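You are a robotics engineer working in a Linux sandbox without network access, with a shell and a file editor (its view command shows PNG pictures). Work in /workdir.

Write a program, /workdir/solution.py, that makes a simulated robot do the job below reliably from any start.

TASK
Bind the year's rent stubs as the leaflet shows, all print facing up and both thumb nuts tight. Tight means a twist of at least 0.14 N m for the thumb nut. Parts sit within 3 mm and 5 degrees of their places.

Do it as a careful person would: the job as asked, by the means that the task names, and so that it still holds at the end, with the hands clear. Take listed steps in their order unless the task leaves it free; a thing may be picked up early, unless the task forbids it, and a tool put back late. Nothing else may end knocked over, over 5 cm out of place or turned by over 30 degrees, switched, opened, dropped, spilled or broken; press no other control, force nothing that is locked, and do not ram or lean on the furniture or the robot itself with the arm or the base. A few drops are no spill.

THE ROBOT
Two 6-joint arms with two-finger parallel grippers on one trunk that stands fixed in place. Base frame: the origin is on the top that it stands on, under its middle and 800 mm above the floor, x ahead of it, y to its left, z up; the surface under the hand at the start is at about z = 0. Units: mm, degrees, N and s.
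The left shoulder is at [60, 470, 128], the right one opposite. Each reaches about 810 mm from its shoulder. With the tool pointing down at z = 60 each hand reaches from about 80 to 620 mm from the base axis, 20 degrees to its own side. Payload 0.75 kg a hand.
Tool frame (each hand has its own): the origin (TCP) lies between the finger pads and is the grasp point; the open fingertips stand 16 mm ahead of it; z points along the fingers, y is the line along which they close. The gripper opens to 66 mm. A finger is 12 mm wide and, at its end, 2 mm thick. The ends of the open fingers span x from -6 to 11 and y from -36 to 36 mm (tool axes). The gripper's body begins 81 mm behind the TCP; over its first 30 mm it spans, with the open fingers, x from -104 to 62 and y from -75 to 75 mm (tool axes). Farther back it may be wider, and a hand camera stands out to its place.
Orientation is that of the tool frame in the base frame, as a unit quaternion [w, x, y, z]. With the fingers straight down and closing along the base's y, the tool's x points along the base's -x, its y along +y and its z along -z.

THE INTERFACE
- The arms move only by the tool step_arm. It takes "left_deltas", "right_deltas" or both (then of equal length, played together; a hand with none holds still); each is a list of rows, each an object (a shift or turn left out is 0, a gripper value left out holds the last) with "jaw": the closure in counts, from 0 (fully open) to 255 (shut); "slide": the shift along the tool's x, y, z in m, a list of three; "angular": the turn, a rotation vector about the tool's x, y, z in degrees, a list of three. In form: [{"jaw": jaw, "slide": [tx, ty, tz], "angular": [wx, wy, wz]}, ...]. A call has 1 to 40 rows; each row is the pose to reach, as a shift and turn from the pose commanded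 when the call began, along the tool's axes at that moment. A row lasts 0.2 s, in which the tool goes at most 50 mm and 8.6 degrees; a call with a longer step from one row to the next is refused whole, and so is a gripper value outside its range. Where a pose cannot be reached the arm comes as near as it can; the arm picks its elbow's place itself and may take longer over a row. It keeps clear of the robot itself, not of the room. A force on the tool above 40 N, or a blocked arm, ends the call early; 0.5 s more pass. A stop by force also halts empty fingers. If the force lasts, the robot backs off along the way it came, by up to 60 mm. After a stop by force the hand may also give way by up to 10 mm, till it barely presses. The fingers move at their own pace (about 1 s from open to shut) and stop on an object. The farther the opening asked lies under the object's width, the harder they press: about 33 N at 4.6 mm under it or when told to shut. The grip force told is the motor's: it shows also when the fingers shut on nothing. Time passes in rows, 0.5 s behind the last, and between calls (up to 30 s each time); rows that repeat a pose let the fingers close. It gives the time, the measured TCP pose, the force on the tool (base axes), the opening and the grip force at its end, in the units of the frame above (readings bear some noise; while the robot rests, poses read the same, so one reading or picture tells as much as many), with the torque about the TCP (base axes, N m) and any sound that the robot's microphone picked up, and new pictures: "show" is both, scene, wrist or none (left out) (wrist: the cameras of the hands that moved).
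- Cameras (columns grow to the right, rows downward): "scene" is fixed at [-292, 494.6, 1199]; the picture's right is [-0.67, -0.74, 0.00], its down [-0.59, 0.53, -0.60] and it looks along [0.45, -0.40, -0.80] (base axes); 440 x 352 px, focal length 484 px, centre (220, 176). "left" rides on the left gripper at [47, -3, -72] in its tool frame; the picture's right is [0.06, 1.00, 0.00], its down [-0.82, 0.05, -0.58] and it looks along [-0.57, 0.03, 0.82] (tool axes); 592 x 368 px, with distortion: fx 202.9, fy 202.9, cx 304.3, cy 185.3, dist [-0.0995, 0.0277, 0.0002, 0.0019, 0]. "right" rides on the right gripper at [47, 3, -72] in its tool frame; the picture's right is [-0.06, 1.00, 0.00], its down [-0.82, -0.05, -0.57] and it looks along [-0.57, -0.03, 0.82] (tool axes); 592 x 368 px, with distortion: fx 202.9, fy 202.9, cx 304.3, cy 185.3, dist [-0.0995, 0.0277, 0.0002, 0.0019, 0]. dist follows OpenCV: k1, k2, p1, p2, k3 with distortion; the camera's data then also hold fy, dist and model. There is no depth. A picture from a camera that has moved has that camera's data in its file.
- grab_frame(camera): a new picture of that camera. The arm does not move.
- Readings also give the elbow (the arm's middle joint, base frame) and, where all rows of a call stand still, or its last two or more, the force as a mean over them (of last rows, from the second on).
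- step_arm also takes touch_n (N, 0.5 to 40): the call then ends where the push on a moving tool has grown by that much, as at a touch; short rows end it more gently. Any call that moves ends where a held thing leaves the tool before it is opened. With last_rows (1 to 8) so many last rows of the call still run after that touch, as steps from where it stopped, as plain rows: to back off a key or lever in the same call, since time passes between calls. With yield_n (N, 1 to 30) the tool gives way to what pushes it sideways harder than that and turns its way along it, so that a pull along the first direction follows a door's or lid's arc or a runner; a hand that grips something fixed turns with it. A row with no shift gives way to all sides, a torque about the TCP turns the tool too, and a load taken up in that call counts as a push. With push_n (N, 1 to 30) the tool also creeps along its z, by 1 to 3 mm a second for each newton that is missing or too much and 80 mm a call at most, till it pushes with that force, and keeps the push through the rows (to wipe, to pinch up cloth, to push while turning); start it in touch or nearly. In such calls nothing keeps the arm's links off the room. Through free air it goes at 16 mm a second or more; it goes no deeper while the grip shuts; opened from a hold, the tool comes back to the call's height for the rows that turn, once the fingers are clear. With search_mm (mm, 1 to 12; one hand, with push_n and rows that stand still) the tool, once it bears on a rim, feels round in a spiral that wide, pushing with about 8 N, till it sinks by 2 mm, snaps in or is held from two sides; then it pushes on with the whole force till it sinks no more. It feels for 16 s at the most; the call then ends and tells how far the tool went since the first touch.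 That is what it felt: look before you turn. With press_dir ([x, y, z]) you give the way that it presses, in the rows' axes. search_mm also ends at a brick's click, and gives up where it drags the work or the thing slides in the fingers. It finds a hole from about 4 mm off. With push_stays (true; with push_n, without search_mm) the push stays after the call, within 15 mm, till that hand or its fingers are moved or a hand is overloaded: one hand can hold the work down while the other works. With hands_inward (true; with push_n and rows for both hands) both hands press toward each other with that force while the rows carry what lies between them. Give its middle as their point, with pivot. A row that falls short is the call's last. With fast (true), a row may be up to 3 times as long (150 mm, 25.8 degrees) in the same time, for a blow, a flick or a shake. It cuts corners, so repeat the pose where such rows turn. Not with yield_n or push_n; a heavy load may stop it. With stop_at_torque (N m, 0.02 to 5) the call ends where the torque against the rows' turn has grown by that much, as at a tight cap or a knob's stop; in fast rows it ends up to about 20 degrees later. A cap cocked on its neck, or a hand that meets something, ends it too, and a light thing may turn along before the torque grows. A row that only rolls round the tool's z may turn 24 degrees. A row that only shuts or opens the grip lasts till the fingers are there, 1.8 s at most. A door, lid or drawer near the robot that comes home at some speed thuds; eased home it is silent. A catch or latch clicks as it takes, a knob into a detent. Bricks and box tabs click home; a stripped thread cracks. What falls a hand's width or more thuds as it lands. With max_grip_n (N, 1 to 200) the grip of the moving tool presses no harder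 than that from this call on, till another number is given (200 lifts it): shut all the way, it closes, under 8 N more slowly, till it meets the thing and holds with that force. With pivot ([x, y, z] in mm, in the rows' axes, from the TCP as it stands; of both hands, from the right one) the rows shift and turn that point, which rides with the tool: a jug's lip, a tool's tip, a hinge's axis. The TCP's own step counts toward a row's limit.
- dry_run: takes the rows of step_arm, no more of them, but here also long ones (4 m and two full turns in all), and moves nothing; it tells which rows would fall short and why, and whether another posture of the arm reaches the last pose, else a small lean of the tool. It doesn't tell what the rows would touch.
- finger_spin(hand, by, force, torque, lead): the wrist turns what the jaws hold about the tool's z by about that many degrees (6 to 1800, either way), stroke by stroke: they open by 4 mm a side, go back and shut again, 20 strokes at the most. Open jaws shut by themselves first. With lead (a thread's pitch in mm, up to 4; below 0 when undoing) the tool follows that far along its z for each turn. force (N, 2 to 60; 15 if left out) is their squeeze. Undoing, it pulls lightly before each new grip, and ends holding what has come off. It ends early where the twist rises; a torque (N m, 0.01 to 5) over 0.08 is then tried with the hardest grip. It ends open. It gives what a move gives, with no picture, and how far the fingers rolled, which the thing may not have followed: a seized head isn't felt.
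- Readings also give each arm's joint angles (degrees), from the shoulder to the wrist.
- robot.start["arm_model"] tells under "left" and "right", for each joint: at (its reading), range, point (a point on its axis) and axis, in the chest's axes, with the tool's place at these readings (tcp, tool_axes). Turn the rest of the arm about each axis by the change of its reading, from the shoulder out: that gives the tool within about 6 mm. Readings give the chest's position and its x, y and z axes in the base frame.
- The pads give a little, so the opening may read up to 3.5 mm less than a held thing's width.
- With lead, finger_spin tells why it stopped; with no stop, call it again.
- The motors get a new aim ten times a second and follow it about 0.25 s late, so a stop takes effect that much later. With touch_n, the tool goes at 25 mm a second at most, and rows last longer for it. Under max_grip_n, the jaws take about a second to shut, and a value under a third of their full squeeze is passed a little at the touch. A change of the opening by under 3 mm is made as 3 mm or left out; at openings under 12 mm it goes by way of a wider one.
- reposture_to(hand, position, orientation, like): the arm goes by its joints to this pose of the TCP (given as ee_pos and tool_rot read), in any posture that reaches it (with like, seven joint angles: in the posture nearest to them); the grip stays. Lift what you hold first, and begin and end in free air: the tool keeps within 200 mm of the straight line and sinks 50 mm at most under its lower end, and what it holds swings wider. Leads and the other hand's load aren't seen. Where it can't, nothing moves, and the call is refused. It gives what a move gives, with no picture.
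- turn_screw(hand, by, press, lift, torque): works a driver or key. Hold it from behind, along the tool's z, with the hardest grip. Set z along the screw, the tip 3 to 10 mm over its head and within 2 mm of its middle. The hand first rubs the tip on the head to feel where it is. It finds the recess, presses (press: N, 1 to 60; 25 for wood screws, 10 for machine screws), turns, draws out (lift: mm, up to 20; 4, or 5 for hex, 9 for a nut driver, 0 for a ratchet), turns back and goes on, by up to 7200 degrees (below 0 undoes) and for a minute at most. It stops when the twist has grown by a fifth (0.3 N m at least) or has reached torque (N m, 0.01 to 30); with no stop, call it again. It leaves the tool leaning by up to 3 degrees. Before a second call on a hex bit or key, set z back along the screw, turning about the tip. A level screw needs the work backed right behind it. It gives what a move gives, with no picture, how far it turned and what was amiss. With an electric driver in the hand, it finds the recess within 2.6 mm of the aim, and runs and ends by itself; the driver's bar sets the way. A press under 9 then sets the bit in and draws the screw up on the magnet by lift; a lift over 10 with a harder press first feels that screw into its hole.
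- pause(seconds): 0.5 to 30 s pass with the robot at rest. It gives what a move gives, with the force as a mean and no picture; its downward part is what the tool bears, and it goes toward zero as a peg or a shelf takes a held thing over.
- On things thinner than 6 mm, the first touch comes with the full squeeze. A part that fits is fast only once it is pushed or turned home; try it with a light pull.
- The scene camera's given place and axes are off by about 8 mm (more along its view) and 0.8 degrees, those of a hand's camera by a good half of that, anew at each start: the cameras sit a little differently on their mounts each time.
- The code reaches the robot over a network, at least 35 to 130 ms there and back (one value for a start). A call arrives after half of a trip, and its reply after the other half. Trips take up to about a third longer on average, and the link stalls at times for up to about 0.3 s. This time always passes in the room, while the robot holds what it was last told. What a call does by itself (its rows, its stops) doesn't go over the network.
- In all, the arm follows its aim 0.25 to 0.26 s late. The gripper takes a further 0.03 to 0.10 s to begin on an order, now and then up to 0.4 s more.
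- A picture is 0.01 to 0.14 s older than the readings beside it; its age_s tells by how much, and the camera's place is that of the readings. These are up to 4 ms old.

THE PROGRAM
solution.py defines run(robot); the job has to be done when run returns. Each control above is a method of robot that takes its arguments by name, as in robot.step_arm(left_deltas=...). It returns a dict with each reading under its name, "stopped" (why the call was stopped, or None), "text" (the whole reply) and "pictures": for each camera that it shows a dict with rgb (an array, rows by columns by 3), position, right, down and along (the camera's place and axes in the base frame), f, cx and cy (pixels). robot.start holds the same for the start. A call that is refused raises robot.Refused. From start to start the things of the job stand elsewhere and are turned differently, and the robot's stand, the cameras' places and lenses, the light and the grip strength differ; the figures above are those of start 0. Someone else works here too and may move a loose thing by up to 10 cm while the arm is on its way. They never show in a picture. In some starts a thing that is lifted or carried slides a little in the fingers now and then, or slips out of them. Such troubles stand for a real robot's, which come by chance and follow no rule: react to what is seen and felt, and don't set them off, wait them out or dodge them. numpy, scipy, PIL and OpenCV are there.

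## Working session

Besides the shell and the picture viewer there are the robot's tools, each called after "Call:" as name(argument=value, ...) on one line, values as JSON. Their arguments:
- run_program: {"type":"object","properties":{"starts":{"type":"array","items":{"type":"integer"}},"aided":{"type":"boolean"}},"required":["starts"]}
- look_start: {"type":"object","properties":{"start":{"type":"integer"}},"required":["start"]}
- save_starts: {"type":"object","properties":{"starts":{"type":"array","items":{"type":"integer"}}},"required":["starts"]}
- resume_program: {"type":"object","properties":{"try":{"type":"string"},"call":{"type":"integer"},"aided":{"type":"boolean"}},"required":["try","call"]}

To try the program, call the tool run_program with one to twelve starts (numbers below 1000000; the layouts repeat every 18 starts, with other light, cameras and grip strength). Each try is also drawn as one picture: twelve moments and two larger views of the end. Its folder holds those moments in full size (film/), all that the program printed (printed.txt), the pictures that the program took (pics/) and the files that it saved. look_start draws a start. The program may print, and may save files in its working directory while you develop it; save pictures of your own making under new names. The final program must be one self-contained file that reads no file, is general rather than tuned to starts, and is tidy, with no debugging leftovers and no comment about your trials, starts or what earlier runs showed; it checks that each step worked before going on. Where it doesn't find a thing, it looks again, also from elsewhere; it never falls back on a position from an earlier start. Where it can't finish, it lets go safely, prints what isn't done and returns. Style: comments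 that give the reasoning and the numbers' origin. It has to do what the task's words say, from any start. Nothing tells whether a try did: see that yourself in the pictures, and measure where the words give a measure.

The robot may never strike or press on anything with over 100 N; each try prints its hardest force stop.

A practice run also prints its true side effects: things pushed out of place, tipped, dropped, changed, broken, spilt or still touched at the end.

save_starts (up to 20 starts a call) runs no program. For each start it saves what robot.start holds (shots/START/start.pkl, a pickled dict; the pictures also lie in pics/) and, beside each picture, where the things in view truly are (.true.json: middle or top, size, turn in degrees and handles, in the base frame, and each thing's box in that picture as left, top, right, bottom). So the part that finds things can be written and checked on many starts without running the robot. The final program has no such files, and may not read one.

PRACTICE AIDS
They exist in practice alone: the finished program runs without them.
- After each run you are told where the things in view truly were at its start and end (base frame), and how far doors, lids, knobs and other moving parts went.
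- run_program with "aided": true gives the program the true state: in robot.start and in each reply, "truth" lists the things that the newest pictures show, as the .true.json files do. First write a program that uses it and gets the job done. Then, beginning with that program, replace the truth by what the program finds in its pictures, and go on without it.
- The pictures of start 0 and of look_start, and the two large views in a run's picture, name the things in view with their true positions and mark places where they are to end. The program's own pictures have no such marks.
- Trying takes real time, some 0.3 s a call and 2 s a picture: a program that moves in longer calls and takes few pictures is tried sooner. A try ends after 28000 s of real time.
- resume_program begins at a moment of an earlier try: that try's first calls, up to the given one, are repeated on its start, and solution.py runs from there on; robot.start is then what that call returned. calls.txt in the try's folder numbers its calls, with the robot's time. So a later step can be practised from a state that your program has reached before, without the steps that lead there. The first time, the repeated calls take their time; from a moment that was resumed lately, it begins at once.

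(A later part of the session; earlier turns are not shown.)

```bash
cd /workdir && wc -l src/* && cat src/a_head.py src/b_things.py src/c_arm.py
```

```text
   81 src/a_head.py
  147 src/b_things.py
  241 src/c_arm.py
  303 src/d_vision.py
  730 src/e_job.py
 1502 total
"""Binds the year's rent stubs."""

from contextlib import suppress
from dataclasses import dataclass, replace
from itertools import cycle, islice, product

import cv2
import numpy as np
from numpy.linalg import inv, norm
from scipy.optimize import least_squares
from scipy.spatial.transform import Rotation


class Stuck(Exception):
    """A step has failed for good; the message says which."""


class Dropped(Exception):
    """What a hand was carrying has left its fingers."""


# ---------------------------------------------------------------- geometry
# Poses are 4 x 4 matrices. Lengths are in mm and angles in degrees.

def pose(shift=(0, 0, 0), turn=(0, 0, 0)):
    result = np.eye(4)
    result[:3, :3] = cv2.Rodrigues(np.radians(np.array(turn, float)))[0]
    result[:3, 3] = shift
    return result


def turn_of(frame):
    """The rotation vector of a pose."""
    return Rotation.from_matrix(frame[:3, :3]).as_rotvec(degrees=True)


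def gap(start, end):
    """Shift and turn from one pose to another, in the base's axes."""
    return np.r_[end[:3, 3] - start[:3, 3], turn_of(end[:3, :3] @ start[:3, :3].T)]


def nudged(frame, shift=(0, 0, 0), turn=(0, 0, 0)):
    """A pose shifted, and turned about its own origin, in the base's axes."""
    result = pose(turn=turn) @ frame
    result[:3, 3] = frame[:3, 3] + shift
    return result


def level(x, y, z, yaw):
    return pose((x, y, z), (0, 0, yaw))


def yaw_of(frame):
    return np.degrees(np.arctan2(frame[1, 0], frame[0, 0]))


def wrapped(angle):
    return (angle + 180) % 360 - 180


def carry(frame, points):
    return np.asarray(points, float) @ frame[:3, :3].T + frame[:3, 3]


def unit(vectors):
    return vectors / (norm(vectors, axis=-1, keepdims=True) + 1e-12)


def box(frame, low, high):
    """A box as a solid: rows [n, d] such that n.p + d <= 0 holds inside."""
    return np.c_[np.r_[np.eye(3), -np.eye(3)], np.r_[np.negative(high), low]] @ inv(frame)


def meet(points, solids):
    """Whether any of the points lies in any of the solids."""
    return any((points @ solid[:, :3].T + solid[:, 3] < 0).all(1).any() for solid in solids)


DOWN = pose(turn=(0, 180, 0))   # the tool pointing down, seen from a level frame
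HALF_TURN = pose(turn=(0, 0, 180))


# -------------------------------------------------------------- the things
# Sizes were measured in the hand cameras' pictures. A thing's frame lies in the
# middle of its top face, x along it, y toward its holes.

WOOD, GREY, PINK, MAROON, YELLOW, BRASS, GREEN, BLUE = range(8)

BOARD_TOP = 8.0
POST_X, POST_Y = 40.0, 15.0     # posts and holes lie at (+-POST_X, POST_Y)
POST_LENGTH = 69.0              # above the back
NUT_SLIDE, PITCH = 7.4, 0.8     # a nut slides so far down its post, then the M5 thread takes it
TIPS = np.array([(x, POST_Y, POST_LENGTH) for x in (-POST_X, POST_X)])

# The rims of a nut's head and collar, from the head's middle, and the ways in which a fallen nut
# comes to rest: upright, upside down, or tilted by a multiple of 45 degrees to any side.
NUT_RIMS = np.array([(radius * np.cos(angle), radius * np.sin(angle), z) for angle in np.radians(range(0, 360, 15))
                     for radius, z in ((10.9, 5), (10.9, -5), (6.5, -9))])
NUT_RESTS = [(0, 0), (180, 0), *product((45, 90, 135), range(0, 360, 6))]


@dataclass(eq=False)
class Thing:
    name: str
    colour: int
    size: tuple                 # length, width, thickness
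    top: float                  # height of its top face where it is laid out
    side: int                   # laid out left (1) or right (-1) of the binder
    labels: tuple = ()          # white or grey fields: x from, x to, y from, y to
    tab: tuple = None           # index tab, likewise
    seat: tuple = (0, 0)        # where its middle belongs, over the back
    mirrors: tuple = ()         # colours of its surroundings that it takes on
    pose: np.ndarray = None     # where it was last seen

    @property
    def outline(self):
        length, width, _ = self.size
        return -length / 2, length / 2, -width / 2, width / 2

    @property
    def round(self):
        return self.size[0] == self.size[1]

    @property
    def lies_level(self):
        """Whether it lies as flat and as high as it was laid out."""
        return abs(self.pose[2, 3] - self.top) < 4 and self.pose[2, 2] > np.cos(np.radians(3))

    @property
    def hues(self):
        """Its colour, and those that it passes for in odd light."""
        pairs = [pair for pair in ((PINK, MAROON), (YELLOW, BRASS)) if self.colour in pair]
        return sum(pairs, (self.colour, *self.mirrors))

    @property
    def symmetric(self):
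        """Whether it is the same when turned end for end."""
        return not (self.labels or self.tab)

    @property
    def yaws(self):
        """The turns worth telling apart in a first search."""
        half = 0 if self.round else 90 if self.symmetric else 180
        return -90 + np.arange(-half, half + 1, 6)

    @property
    def holes(self):
        """Their lower ends."""
        holes = (TIPS - (*self.seat, 0)) * (1, 1, 0) - (0, 0, self.size[2])
        return holes[abs(holes[:, 0]) < self.size[0] / 2]

    def corners(self):
        x0, x1, y0, y1 = self.outline
        return np.array([(x, y, 0) for x in (x0, x1) for y in (y0, y1)])

    def solid(self, frame, margin):
        length, width, thickness = self.size
        return box(frame, np.array([-length / 2, -width / 2, -thickness]) - margin,
                   np.array([length / 2, width / 2, 0]) + margin)

    def colours_at(self, x, y):
        """Its look from above, with a rim of wood; -1 where anything may show."""
        def outside(rect):
            return np.max([rect[0] - x, x - rect[1], rect[2] - y, y - rect[3]], axis=0)
        away = np.hypot(x, y) - self.size[0] / 2 if self.round else outside(self.outline)
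        if self.tab:
            away = np.minimum(away, outside(self.tab))
        # Seen at a slant, the side faces cover the ground next to the outline.
        skirt = self.size[2] / 2
        colours = np.where((away > skirt) & (away < skirt + 8), WOOD, -1)
        colours[away <= 0] = self.colour
        for label in self.labels:
            colours[outside(label) <= 0] = GREY
        return colours

    def edges(self, eye):
        """Points where its colour ends as seen from eye, and the outward normals."""
        if self.round:
            angles = np.radians(np.arange(0, 360, 5))
            normals = np.c_[np.cos(angles), np.sin(angles), 0 * angles]
            normals = normals[normals @ eye < self.size[0]]     # a nut's side mirrors other colours
            return normals * self.size[0] / 2, normals
        points, normals = border(self.outline)
        if self.tab:
            clear = (normals[:, 0] < 1) | (points[:, 1] < self.tab[2] - 2) | (points[:, 1] > self.tab[3] + 2)
            tab_points, tab_normals = border(self.tab)
            free = tab_normals[:, 0] > -1
            points, normals = np.r_[points[clear], tab_points[free]], np.r_[normals[clear], tab_normals[free]]
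        # A side that faces the eye has the same colour and ends at its lower edge.
        points[((eye - points) * normals).sum(1) > 0, 2] = -self.size[2]
        for label in self.labels:
            label_points, label_normals = border(label)
            points, normals = np.r_[points, label_points], np.r_[normals, -label_normals]
        return points, normals


class LeafletFoot(Thing):
    """The leaflet's white lower margin, with the riser's wood before and beside it; given a side, only that end."""

    def colours_at(self, x, y):
        beyond = (-self.side * x if self.side else abs(x)) - self.size[0] / 2
        colours = np.where((y > (-4 if self.side else -20)) & (y < 8) & (beyond < 16), WOOD, -1)
        colours[(y >= 0) & (y < 8) & (beyond < 0)] = GREY
        return colours


def border(rect):
    """Points round a rectangle, clear of its blurred corners, and their outward normals."""
    x0, x1, y0, y1 = rect
    xs, ys = (np.linspace(a + 2.5, b - 2.5, int((b - a) / 3)) for a, b in ((x0, x1), (y0, y1)))
    rows = [(x, y, 0, 0, n, 0) for y, n in ((y0, -1), (y1, 1)) for x in xs]
    rows += [(x, y, 0, n, 0, 0) for x, n in ((x0, -1), (x1, 1)) for y in ys]
    return np.hsplit(np.array(rows, float), 2)


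def leaflet_order():
    """What goes over the posts, from the bottom up, as the leaflet shows it."""
    parts = []
    for i, (name, colour) in enumerate((("pink", PINK), ("yellow", YELLOW), ("green", GREEN), ("blue", BLUE))):
        parts.append(Thing(name + " stub block", colour, (120, 52, 11), 19.0, 1, labels=((-54, 54, -23, 7),)))
        parts.append(Thing(name + " divider", colour, (120, 52, 1.6), 16.6, -1,
                           tab=(60, 69, 13 * i - 26, 13 * i - 13)))
    parts.append(Thing("cover", MAROON, (120, 52, 3), 18.0, -1, labels=((-39, 39, -20.8, 3.3),)))
    parts.append(Thing("clamp bar", GREY, (112, 14, 4), 19.0, 1, seat=(0, POST_Y)))
    for name, x in (("right", POST_X), ("left", -POST_X)):
        parts.append(Thing(name + " thumb nut", BRASS, (21.8, 21.8, 14), 22.0, 1, seat=(x, POST_Y)))
    return parts


# ----------------------------------------------------------------- the arms

JOINTS = [0, 1, 3, 4, 5, 6]     # the third of the seven readings is no joint
OPENING = 66.0
FINGERTIP = 16.0                # from the TCP along the tool
TRAVEL_HEIGHT = 120.0           # of the TCP: what it holds clears the posts by over 20 mm

# How the true arm differs from its readings, and how much to expect of each: joint
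# offsets, sag per unit of lever, shift of its foot, shift and turn of its camera.
OFFSETS, SAG, FOOT, LENS_SHIFT, LENS_TURN = np.split(np.arange(19), [6, 10, 13, 16])
FAULT_SPREAD = np.r_[1.5, 1.5, 1.5, 3, 3, 4, [0.1] * 4, [6] * 3, [5] * 3, [0.5] * 3]

# Friction keeps a joint still till its aim is PLAY degrees from it (measured by stepping each
# joint to and fro). Gravity shifts that band by BIAS, and by DROOP per unit of lever.
PLAY = np.array([0.26, 0.62, 0.45, 0.08, 0.1, 0.32])
BIAS = np.array([0, 0.25, -0.55, 0, -0.1, 0])
DROOP = np.array([0, 0.16, 0, 0, 0, 0])
LEAD = np.array([BIAS - PLAY, BIAS + PLAY])         # aim less reading, going down and going up


class Arm:
    """One arm, steered by the true pose of its tool rather than by its readings."""

    def __init__(self, robot, name, pair):
        self.robot, self.name, self.pair = robot, name, pair
        self.side = 1 if name == "left" else -1
        start, model = robot.start, robot.start["arm_model"][name]
        chest = pose(start["chest position"])
        chest[:3, :3] = Rotation.from_matrix(np.transpose(start["chest axes"])).as_matrix()
        self.rest = np.array(model["at"])[JOINTS]
        self.limits = np.array(model["range"])[JOINTS]
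        self.pivots = carry(chest, model["point"])[JOINTS]
        self.axes = unit(np.array(model["axis"])[JOINTS]) @ chest[:3, :3].T
        self.rest_tool = chest @ pose(model["tcp"], turn_of(np.transpose(model["tool_axes"])))
        self.clockwise = np.sign(self.axes[5] @ self.rest_tool[:3, 2])      # the last joint's sense
        shot = start["pictures"][name]
        lens_axes = np.transpose([shot["right"], shot["down"], shot["along"]])
        self.lens = inv(self.rest_tool) @ pose(shot["position"], turn_of(lens_axes))
        self.faults = np.zeros(len(FAULT_SPREAD))
        self.lead = LEAD.copy()
        self.idle = []                      # twists read while the wrist rolled clockwise without load
        self.balance = None                 # its camera's white balance
        self.lack = self.sense = None       # of each joint in the last move
        self.held = self.grip = None        # a thing and its pose in the tool
        self.read(start)
        self.aim, self.aim_known = self.aim_for(self.q, 0), False

    def read(self, reply):
        """Joint angles come rounded to 0.1 degree, a millimetre at the tool; the pose refines them."""
        q = np.array(reply[self.name + "_joint angles"])[JOINTS]
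        w, x, y, z = reply[self.name + "_tool_rot"]
        told = pose(reply[self.name + "_ee_pos"], Rotation.from_quat([x, y, z, w]).as_rotvec(degrees=True))
        tool, jacobian = self.chain(q)
        self.q = q + np.linalg.solve(jacobian.T @ jacobian + np.eye(6), jacobian.T @ gap(tool, told))
        self.width = reply[self.name + "_width"]
        self.push, self.twist = reply[self.name + "_force"][2], -told[:3, 2] @ reply[self.name + "_ft_torque"]

    def chain(self, q):
        """The tool of a faultless arm, and its shift and turn per degree of each joint."""
        frame, axes, pivots = np.eye(4), [], []
        for axis, pivot, angle in zip(self.axes, self.pivots, q - self.rest):
            axes.append(frame[:3, :3] @ axis)
            pivots.append(carry(frame, pivot))
            joint = pose(turn=axis * angle)
            joint[:3, 3] = pivot - joint[:3, :3] @ pivot
            frame = frame @ joint
        tool = frame @ self.rest_tool
        return tool, np.c_[np.radians(np.cross(axes, tool[:3, 3] - pivots)), axes].T

    def true_chain(self, q):
        bent = q + self.faults[OFFSETS]
        bent[1:5] += self.faults[SAG] * self.chain(q)[1][2, 1:5]
        tool, jacobian = self.chain(bent)
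        return nudged(tool, self.faults[FOOT]), jacobian

    @property
    def tool(self):
        return self.true_chain(self.q)[0]

    @property
    def wrist(self):
        """How far the tool is rolled clockwise from the middle of its range."""
        return self.clockwise * self.q[5]

    @property
    def mount(self):
        return nudged(self.lens, self.faults[LENS_SHIFT], self.faults[LENS_TURN])

    def joints_for(self, target, q):
        """The readings, near q, at which the tool truly is at target."""
        for _ in range(25):
            tool, jacobian = self.true_chain(q)
            step = np.linalg.solve(jacobian.T @ jacobian + 1e-4 * np.eye(6), jacobian.T @ gap(tool, target))
            q = q + step / max(1, abs(step).max() / 20)
            if abs(step).max() < 0.02:
                break
        return q

    def room(self, target):
        """How many degrees the joints have to spare at target; below 0 if it is out of reach."""
        q = wrapped(self.joints_for(target, self.rest))
        if norm(gap(self.true_chain(q)[0], target)) > 0.5 or q[2] < 25:    # the elbow is straight at 11
            return -1
        return min((q - self.limits[:, 0]).min(), (self.limits[:, 1] - q).min())

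    def call(self, control, **arguments):
        reply = getattr(self.robot, control)(**arguments)
        self.read(reply)
        return reply

    def step(self, rows, **options):
        """False if the call was cut short; both arms then hold the poses that they have."""
        reply = self.call("step_arm", **{self.name + "_deltas": rows}, **options)
        cut_short = reply["stopped"] or "out of reach" in reply["text"]
        if cut_short:
            for arm in self.pair:
                arm.read(reply)
                arm.aim, arm.aim_known = arm.aim_for(arm.q, 0), False
        if self.held and not self.has(self.held):
            raise Dropped
        return not cut_short

    def has(self, thing):
        """Whether the fingers are as far apart as the thing is wide; the pads give by up to 3.5 mm."""
        return -4 < self.width - thing.size[1] < 2.5

    def path(self, targets, pace):
        """Joint angles along straight lines through the targets, about pace mm apart."""
        path, start = [self.q], self.tool
        targets = [a for a, b in zip(targets, targets[1:]) if norm(gap(a, b)) > 1] + [targets[-1]]
        for target in targets:
            # Roll and tilt are blended apart, so that the roll goes the way the wrist allows.
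            change = inv(start) @ target
            roll = np.degrees(np.arctan2(change[1, 0] - change[0, 1], change[0, 0] + change[1, 1]))
            tilt = turn_of(change @ pose(turn=(0, 0, -roll)))
            shift = target[:3, 3] - start[:3, 3]
            unrolled = self.joints_for(nudged(start @ pose(turn=tilt), shift), path[-1])[5]
            roll = self.clockwise * (wrapped(unrolled + self.clockwise * roll) - unrolled)
            count = int(max(norm(shift), 4.5 * np.hypot(norm(tilt), roll)) / pace) + 1
            shares = np.arange(1, count + 1) / count
            if count > 1 and target is targets[-1]:     # ease in, or the joints overshoot
                shares = np.r_[shares[:-1], 1 - 0.4 / count, 1 - 0.1 / count, 1]
            for share in shares:
                frame = start @ pose(turn=share * tilt) @ pose(turn=(0, 0, share * roll))
                path.append(self.joints_for(nudged(frame, share * shift), path[-1]))
            start = target

    def aim_for(self, q, sense):
        return q + self.lead.mean(0) + sense * np.ptp(self.lead, axis=0) / 2 + DROOP * self.chain(q)[1][2]

    def reset_aim(self):
        """Rows count from the pose last commanded. At the start and after a stop it has to be set anew."""
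        self.aim, self.aim_known = self.aim_for(self.q, 0), True
        tool = self.chain(self.aim)[0]
        self.call("reposture_to", hand=self.name, position=list(tool[:3, 3]), like=list(np.insert(self.aim, 2, 0)),
                  orientation=list(np.roll(Rotation.from_matrix(tool[:3, :3]).as_quat(), 1)))

    def move(self, *targets, pace=30, opening=None):
        """Goes through the targets, aiming each joint ahead by its play."""
        path, aims = self.path(targets, pace), []
        sense, turned_at = np.zeros(6), path[0]
        for q in path[1:]:
            # A joint that need not move is aimed at the middle of its play, where it keeps still.
            moved = abs(q - turned_at) > 0.03
            sense, turned_at = np.where(moved, np.sign(q - turned_at), sense), np.where(moved, q, turned_at)
            aim = self.aim_for(q, sense)
            last = aims[-1] if aims else self.aim
            stride = gap(self.chain(last)[0], self.chain(aim)[0])
            pieces = int(max(norm(stride[:3]) / 48, norm(stride[3:]) / 8.3)) + 1    # a row's limits
            aims += list(np.linspace(last, aim, pieces + 1)[1:])
        for first in range(0, len(aims), 40):
            origin, batch = inv(self.chain(self.aim)[0]), aims[first:first + 40]
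            rows, self.aim = [row(origin @ self.chain(aim)[0]) for aim in batch], batch[-1]
            if opening is not None:
                rows[0]["jaw"] = jaw_for(opening)
            if not self.step(rows):
                return False
        self.lack, self.sense = path[-1] - self.q, sense
        return True

    def roll(self, q, wrist):
        """Goes to the joint angles q, a few mm away at most, and rolls the tool there by the last joint.

        The other joints creep to their aims meanwhile, so these are put in the middle of their play.
        """
        origin = inv(self.chain(self.aim)[0])
        self.aim = np.r_[self.aim_for(q, 0)[:5], self.aim[5]]
        first, angle = origin @ self.chain(self.aim)[0], wrist - self.clockwise * self.aim[5]
        self.aim[5] = self.clockwise * wrist
        turns = np.linspace(0, angle, int(abs(angle) / 23) + 2)     # a row that only rolls may turn by 24
        return self.step([row(first @ pose(turn=(0, 0, turn))) for turn in turns])

    def learn(self, rate):
        """What a joint lacks after a move in free air teaches its play; at the wrist it is mostly noise."""
        if not self.aim_known:
            return
        sides = np.array([np.where(self.sense < 0, 1, 0.4), np.where(self.sense > 0, 1, 0.4)])
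        self.lead += rate * sides * self.lack * (0.8, 1, 0.6, 0.3, 0.3, 0.4)
        self.lead = self.lead.clip(LEAD - PLAY - 0.2, LEAD + PLAY + 0.2)

    def settle(self, target, across, height, tries=4):
        """Corrects the tool in free air till it is within so many mm of target."""
        for _ in range(tries):
            error = gap(self.tool, target)
            if norm(error[:2]) + 0.5 * abs(error[5]) < across and abs(error[2]) < height or not self.move(target):
                break
            self.learn(0.6)

    def rise(self, height):
        """The pose straight above the tool, at that height at least."""
        return nudged(self.tool, (0, 0, max(0, height - self.tool[2, 3])))

    def travel(self, target, opening=None):
        """Goes up, across and down."""
        if not self.aim_known:
            self.move(self.rise(TRAVEL_HEIGHT))
            self.reset_aim()
        over = nudged(target, (0, 0, max(0, TRAVEL_HEIGHT - target[2, 3])))
        if self.move(self.rise(TRAVEL_HEIGHT), over, target, opening=opening):
            self.learn(0.25)

    def shut(self, force, opening=0):
        self.step([{"jaw": jaw_for(opening)}] * 2, max_grip_n=force)

    def open(self, opening=OPENING):
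        self.held = None
        self.step([{"jaw": jaw_for(opening)}])

    def look(self):
        return View(self, self.robot.grab_frame(camera=self.name)["pictures"][self.name])


def row(change):
    return {"slide": list(change[:3, 3] / 1000), "angular": list(turn_of(change))}


def jaw_for(opening):
    return int(round(255 * (1 - min(opening, OPENING) / OPENING)))
```

```bash
cd /workdir && cat src/d_vision.py
```

```text
# ------------------------------------------------------------------- seeing

def classify(rgb, light):
    """The colour name of each pixel. Ratios of the channels don't change in shadow.

    Typical (log R/G, log B/G): wood (0.19, -0.27), paper and steel (0.02, -0.04), pink (0.42, 0.07),
    maroon (0.55, 0.04), yellow (0.09, -0.7), brass (0.28, -1.15), green (-0.31, -0.33), blue
    (-0.25, 0.22). The limits lie between them. Maroon is also less than half as bright as pink.
    """
    red, green, blue = np.moveaxis(np.log(rgb + np.float32(2)), -1, 0)
    a, b = red - green, blue - green
    colours = np.full(a.shape, WOOD, np.int8)
    colours[(a - b < 0.21) & (abs(a) < 0.15) & (b < 0.15)] = GREY
    reddish = (a + 0.9 * b > 0.25) & (a > 0.2)
    colours[reddish] = PINK
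    colours[reddish & (green - np.log(light) < 3 * (a - 0.49) - 0.55)] = MAROON
    yellowish = (b + 1.3 * a < -0.25) & (b < -0.35) & (a > -0.1)
    colours[yellowish] = YELLOW
    colours[yellowish & (a - 0.2 * b > 0.37)] = BRASS
    colours[(a < -0.12) & (b < -0.12)] = GREEN
    colours[(a < -0.1) & (b > 0.1)] = BLUE
    return colours


NEAR, WIDE = (7, 4, 2), (14, 7, 4, 2)       # pixels within which a fit seeks edges, round by round


def square(cell, half):
    return np.meshgrid(*[cell * np.arange(-half, half + 1)] * 2)


class View:
    """A hand camera's picture with the place that it was taken from."""

    def __init__(self, arm, shot):
        self.arm, self.q, self.width = arm, arm.q, arm.width
        self.focal = np.array([shot["f"], shot["fy"]])
        self.centre = np.array([shot["cx"], shot["cy"]])
        self.distortion = shot["dist"]
        # The upper third of the picture is free of the fingers and mostly shows wood. In a camera's
        # first picture, from high above the desk, that tells its colour cast.
        wood = shot["rgb"][:len(shot["rgb"]) // 3:4, ::4].reshape(-1, 3) + 2.0
        if arm.balance is None:
            arm.balance = np.exp((0.19, 0, -0.27)) / np.median(wood / wood[:, 1:2], axis=0)
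        self.rgb = np.ascontiguousarray((shot["rgb"] * arm.balance).round().clip(0, 255), np.uint8)
        self.light = np.percentile(wood[:, 1], 60)
        self.place()

    def place(self):
        self.tool = self.arm.true_chain(self.q)[0]
        self.camera = self.tool @ self.arm.mount
        # Each finger is a wedge; these five planes enclose its outline in the pictures.
        wedge = np.array([(0, -1, 0, 0), (0, 1, 0.7, -16), (1, 0.2, 0.36, -16), (-1, 0, 0.15, -7),
                          (0, 0, 1, -FINGERTIP - 2)])
        self.solids = [wedge * (1, s, 1, 1) @ inv(self.tool @ pose((0, s * self.width / 2, 0))) for s in (1, -1)]

    def pixels(self, points):
        ray = carry(inv(self.camera), points)
        depth = np.maximum(ray[..., 2], 1)
        x, y = np.clip(ray[..., 0] / depth, -3, 3), np.clip(ray[..., 1] / depth, -3, 3)
        k1, k2, p1, p2, _ = self.distortion
        r2 = x * x + y * y
        gain = 1 + k1 * r2 + k2 * r2 * r2 + 2 * p1 * y + 2 * p2 * x
        return np.stack([x * gain + p2 * r2, y * gain + p1 * r2], -1) * self.focal + self.centre

    def sees(self, points):
        """Which points lie in the picture with none of the known solids in the way."""
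        pixels, eye = self.pixels(points), self.camera[:3, 3]
        seen = ((pixels > 3) & (pixels < np.array(self.rgb.shape[1::-1]) - 4)).all(-1)
        for solid in self.solids:
            slope = (points - eye) @ solid[:, :3].T + 1e-9
            cut = -(solid[:, :3] @ eye + solid[:, 3]) / slope
            seen &= np.where(slope < 0, cut, 0).max(-1).clip(0) >= np.where(slope > 0, cut, 1).min(-1).clip(None, 1)
        return seen

    def sample(self, pixels):
        grid = pixels.reshape(len(pixels), -1, 2).astype(np.float32)
        values = cv2.remap(self.rgb, grid, None, cv2.INTER_LINEAR, borderMode=cv2.BORDER_REPLICATE)
        return values.reshape(pixels.shape[:-1] + (3,)).astype(np.float32)

    def search(self, thing, around, reach, yaws):
        """The level pose, at the height of around, whose look matches best, and the match (up to 1)."""
        cell = 2.0
        half = int((norm(thing.size[:2]) / 2 + 18) / cell)
        x, y = square(cell, half + int(reach / cell))
        ground = np.stack([x, y, 0 * x], -1) + around
        colours = classify(cv2.GaussianBlur(self.sample(self.pixels(ground)), (3, 3), 0.6), self.light)
        seen = self.sees(ground)
        names = sorted({WOOD, thing.colour} | ({GREY} if thing.labels else set()))
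        if thing.colour == BRASS:
            colours[colours == YELLOW] = BRASS
        if thing.labels or thing.side:      # any other colour may be the ground that it lies on
            colours[~np.isin(colours, names)] = WOOD
        signs = np.stack([np.where(colours == name, 1, -1) * seen for name in names], -1).astype(np.float32)
        x, y = square(cell, half)
        best = (None, -1)
        for yaw in yaws:
            cos, sin = np.cos(np.radians(yaw)), np.sin(np.radians(yaw))
            look = thing.colours_at(cos * x + sin * y, cos * y - sin * x)
            shares = np.stack([(look == name) / (look == name).sum() for name in names], -1)
            # Each colour counts for where it belongs and against where another does.
            weights = (len(names) * shares - shares.sum(-1, keepdims=True)) / (2 * len(names) * (len(names) - 1))
            _, match, _, at = cv2.minMaxLoc(cv2.matchTemplate(signs, weights.astype(np.float32), cv2.TM_CCORR))
            if match > best[1]:
                best = (level(*ground[at[1] + half, at[0] + half], yaw), match)
        return best

    def trace(self, thing, frame, reach):
        """Seeks the thing's edges within reach pixels of where frame puts them.

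        Gives the points of the thing that should show, where each was found (NaN if not) and the
        edge's normal in the picture.
        """
        points, normals = thing.edges(carry(inv(frame), self.camera[:3, 3]))
        seen = self.sees(carry(frame, points))
        points, normals = points[seen], normals[seen]
        if not len(points):
            return points, points[:, :2], points[:, :2]
        at = self.pixels(carry(frame, points))
        along = unit(self.pixels(carry(frame, points + np.cross((0, 0, 0.1), normals))) - at)
        across = along[:, ::-1] * (-1, 1)
        steps = np.arange(-reach - 4, reach + 4.1, 0.5)
        profile = self.sample(at[:, None, None] + steps[:, None, None] * across[:, None, None]
                              + np.arange(-1.5, 2)[:, None] * along[:, None, None]).mean(2)
        inside = np.isin(classify(profile, self.light), thing.hues)
        windows = np.lib.stride_tricks.sliding_window_view(inside, 17, axis=1)
        score = windows[..., 3:8].mean(-1) - windows[..., 9:14].mean(-1) - 0.1 * abs(steps[8:-8]) / reach
        first = score.argmax(1)
        # The blur mixes the two colours in proportion to light, not to pixel values. The outer
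        # colour's own direction is left out, so that a shadow on it doesn't shift the edge.
        light = (profile[np.arange(len(at))[:, None], first[:, None] + np.arange(17)] / 255) ** 2.2
        inner, outer = light[:, 1:4].mean(1), unit(light[:, -4:-1].mean(1))
        key = inner - outer * (inner * outer).sum(1, keepdims=True)
        share = (light[:, 3:-3] * key[:, None]).sum(2) / ((inner * key).sum(1, keepdims=True) + 1e-9)
        offset = steps[first + 8] + (share.clip(-0.2, 1.2).sum(1) - 5.5) / 2
        offset[score.max(1) < 0.6] = np.nan
        return points, at + offset[:, None] * across, across

    def fit(self, thing, guess, spread, reaches=NEAR):
        """The pose near guess that puts the thing's edges on the picture's, and the share of them found.

        spread is how far guess may be off: mm along, and degrees about, the thing's own axes.
        """
        change, spread, share = np.zeros(6), np.array(spread, float), 0
        for reach in reaches:
            points, found, across = self.trace(thing, guess @ pose(change[:3], change[3:]), reach)
            good = np.isfinite(found[:, 0])
            if good.sum() < 10:
                return guess, 0

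            def misses(c):
                at = self.pixels(carry(guess @ pose(c[:3], c[3:]), points[good]))
                return ((at - found[good]) * across[good]).sum(1)
            for _ in range(4):
                miss = misses(change)
                slopes = np.transpose([(misses(change + d) - miss) / 0.01 for d in 0.01 * np.eye(6)])
                weighted = slopes.T / (1 + (miss / (0.3 * reach)) ** 2)
                change = change - np.linalg.solve(weighted @ slopes + np.diag(spread ** -2),
                                                  weighted @ miss + change / spread ** 2)
            share = (abs(misses(change)) < 1).sum() / len(points)
        return guess @ pose(change[:3], change[3:]), share

    def tip(self, around, reach):
        """Where a post's tip shows in the level plane through around, and how clearly (up to 1)."""
        cell, half, eye = 0.25, 44, self.camera[:3, 3]
        x, y = square(cell, half + int(reach / cell))
        plane = np.stack([x, y, 0 * x], -1) + around
        red, green, blue = np.moveaxis(np.log(self.sample(self.pixels(plane)) + 2), -1, 0)
        grey = (1 - np.hypot(red - green, blue - green) / 0.4).clip(0, 0.85) * self.sees(plane)
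        # Seen from the eye, the thread's cross-sections cover a row of discs in that plane.
        depths = np.arange(12)[:, None, None]
        shrink = depths / (eye[2] - around[2] + depths)
        x, y = square(cell, half)
        away = (np.hypot(x - shrink * (eye - around)[0], y - shrink * (eye - around)[1])
                - (1 - shrink) * np.minimum(1.5 + depths, 2.5))
        rim = away.min(0) * np.exp(-away.min(0) ** 2 / 2) * (away.argmin(0) < len(depths) - 1)
        weights = rim.clip(None, 0) / rim.clip(None, 0).sum() - rim.clip(0) / rim.clip(0).sum()
        _, contrast, _, at = cv2.minMaxLoc(cv2.matchTemplate(grey, weights.astype(np.float32), cv2.TM_CCORR))
        found = plane[at[1] + half, at[0] + half]
        # Where a finger cuts the post off, it would seem to end there.
        return found, contrast * self.sees(found + np.array([(3, 0, 0), (-3, 0, 0), (0, 3, 0), (0, -3, 0)])).all()

    def posts(self, frame, reach):
        """The binder's pose by its two tips; None unless both show clearly."""
        tips, contrasts = zip(*[self.tip(tip, reach) for tip in carry(frame, TIPS)])
        # The farther tip is seen at a slant that blurs where it ends, so it only gives the direction.
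        near, line = norm(tips - self.camera[:3, 3], axis=1).argmin(), tips[1] - tips[0]
        found = level(*tips[near], np.degrees(np.arctan2(line[1], line[0]))) @ pose(-TIPS[near])
        return found if min(contrasts) > 0.12 and -7 < norm(line) - 2 * POST_X < 3 else None

    def patch(self, frame, rect):
        """x, y and colour of the points of a rectangle in that frame, as far as they show."""
        x, y = np.mgrid[rect[0]:rect[1]:1.5, rect[2]:rect[3]:1.5]
        points = carry(frame, np.stack([x, y, 0 * x], -1))
        seen = self.sees(points)
        return x[seen], y[seen], classify(self.sample(self.pixels(points)), self.light)[seen]

    def likeness(self, thing, frame):
        """How much of the thing's colour, or of its labels if that is less, shows where frame puts it."""
        x, y, colours = self.patch(frame, np.add(thing.outline, (3, -3, 3, -3)))
        coloured, shows = thing.colours_at(x, y) == thing.colour, np.isin(colours, thing.hues)
        return min([hits.mean() for hits in (shows[coloured], ~shows[~coloured]) if len(hits) > 30], default=0)

    def share(self, hues, frame, x, y, length, width):
        """How much of a place in that frame has these colours."""
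        _, _, colours = self.patch(frame, (x - length / 2, x + length / 2, y - width / 2, y + width / 2))
        return np.isin(colours, hues).sum() / max(len(colours), 1)

    def clutter(self, frame, *place):
        """How much of it isn't bare wood."""
        return self.share(range(GREY, BLUE + 1), frame, *place)

    def tab_shows(self, card, frame):
        return self.share(card.colour, frame, np.mean(card.tab[:2]), np.mean(card.tab[2:]), 5, 8)

    def right_way_round(self, card, frame):
        """frame, or frame turned end for end: whichever has the card's colour at the tab and not at the holes."""
        return max((frame, frame @ HALF_TURN), key=lambda at: 2 * self.tab_shows(card, at)
                   - sum(self.share(card.colour, at, x, y, 3.1, 3.1) for x, y, _ in card.holes))

    def sits(self, part, seat):
        """Whether a part shows at its seat, print up. Beside the posts it would stand out over the stack's edge."""
        overhang = max(self.share((part.colour, *part.mirrors), seat, x, -part.size[1] / 2 - 8, 12, 4)
                       for x in (-49, 49))
        return self.likeness(part, seat) > 0.75 and overhang < 0.4 and (not part.tab or self.tab_shows(part, seat) > 0.5)

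    def nut_rests(self, around):
        """For each of NUT_RESTS, how well outline and bore match the nut near there, and the ray to its head."""
        eye, cell, half = self.camera[:3, 3], 0.5, 70
        ray = unit(around - eye)
        right = unit(np.cross(self.camera[:3, 1], ray))
        plane = np.array([right, np.cross(ray, right)]) * cell      # square to the line of sight
        points = around + np.stack(square(1, half), -1) @ plane
        rgb = self.sample(self.pixels(points))
        brass = np.uint8(np.isin(classify(rgb, self.light), (YELLOW, BRASS)))
        blobs = cv2.findContours(cv2.morphologyEx(brass, cv2.MORPH_OPEN, np.ones((5, 5))), cv2.RETR_EXTERNAL,
                                 cv2.CHAIN_APPROX_SIMPLE)[0]
        blobs = [blob for blob in map(hull_of, blobs) if 200 < blob[2] * cell ** 2 < 700]
        if not blobs:
            return None
        outline, middle, area = min(blobs, key=lambda blob: norm(blob[1] - half))
        matches, rays = [], []
        for tilt, yaw in NUT_RESTS:
            axes = (level(0, 0, 0, yaw) @ pose(turn=(0, -tilt, 0)))[:3, :3]
            drawn = axes.T @ plane.T
            shape, centre, size = hull_of(NUT_RIMS @ drawn)
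            scale, facing = np.sqrt(area / size), -axes[:, 2] @ ray
            head = middle - scale * centre
            overlap = cv2.intersectConvexConvex(np.float32(head + scale * shape), outline)[0] / area
            # The bore is darker than the face round it. Whether that is the head's or the collar's tells up from down.
            rings = [unit(NUT_RIMS * (1, 1, 0)) * radius + (0, 0, 5 if facing > 0 else -9) for radius in (1.8, 4)]
            bore, face = np.log(cv2.remap(rgb[..., 1] + 2, np.float32(head + scale * (rings @ drawn)), None,
                                          cv2.INTER_LINEAR, borderMode=cv2.BORDER_REPLICATE))
            matches.append(overlap + 0.1 * abs(facing) * np.tanh((face - bore) / 0.15).mean())
            rays.append(unit(around + (head - half) @ plane - eye))
        return np.array(matches), np.array(rays)


def hull_of(points):
    """The convex outline of points in a plane, its middle and its area."""
    outline = cv2.convexHull(np.float32(points))[:, 0]
    moments = cv2.moments(outline)
    return outline, np.array([moments["m10"], moments["m01"]]) / (moments["m00"] + 1e-9), moments["m00"]


def nut_rest(views, around):
    """A nut's tilt, and a level frame in its head with x toward the collar. None unless it shows in all views."""
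    found = [view.nut_rests(around) for view in views]
    if None in found:
        return None
    best = sum(matches for matches, _ in found).argmax()
    across = [np.eye(3) - np.outer(rays[best], rays[best]) for _, rays in found]
    head = np.linalg.solve(sum(across), sum(one @ view.camera[:3, 3] for one, view in zip(across, views)))
    tilt, yaw = NUT_RESTS[best]
    return tilt, level(*head, yaw)


def calibrate(arms, sightings):
    """Finds the arms' faults and the things' places that explain all sightings together.

    A sighting is a view, a thing, points of that thing and the pixels where they showed.
    """
    things = list(dict.fromkeys(thing for _, thing, _, _ in sightings))
    views = list(dict.fromkeys(view for view, _, _, _ in sightings))
    count = len(arms) * len(FAULT_SPREAD)

    def misses(values):
        for arm, faults in zip(arms, values[:count].reshape(len(arms), -1)):
            arm.faults = faults * FAULT_SPREAD
        for thing, (x, y, yaw) in zip(things, values[count:].reshape(-1, 3)):
            thing.pose = level(x, y, thing.top, yaw)
        for view in views:
            view.place()
        errors = np.concatenate([(view.pixels(carry(thing.pose, points)) - pixels).ravel()
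                                 for view, thing, points, pixels in sightings]) / 0.5
        # Beyond a pixel an error counts ever less: the thing may have been moved meanwhile.
        return np.r_[errors / (1 + errors ** 2 / 4) ** 0.3, values[:count]]

    start = np.r_[np.concatenate([arm.faults / FAULT_SPREAD for arm in arms]),
                  np.ravel([(*thing.pose[:2, 3], yaw_of(thing.pose)) for thing in things])]
    return np.median(abs(misses(least_squares(misses, start, x_scale="jac", ftol=1e-3, max_nfev=25).x))) * 0.5
```

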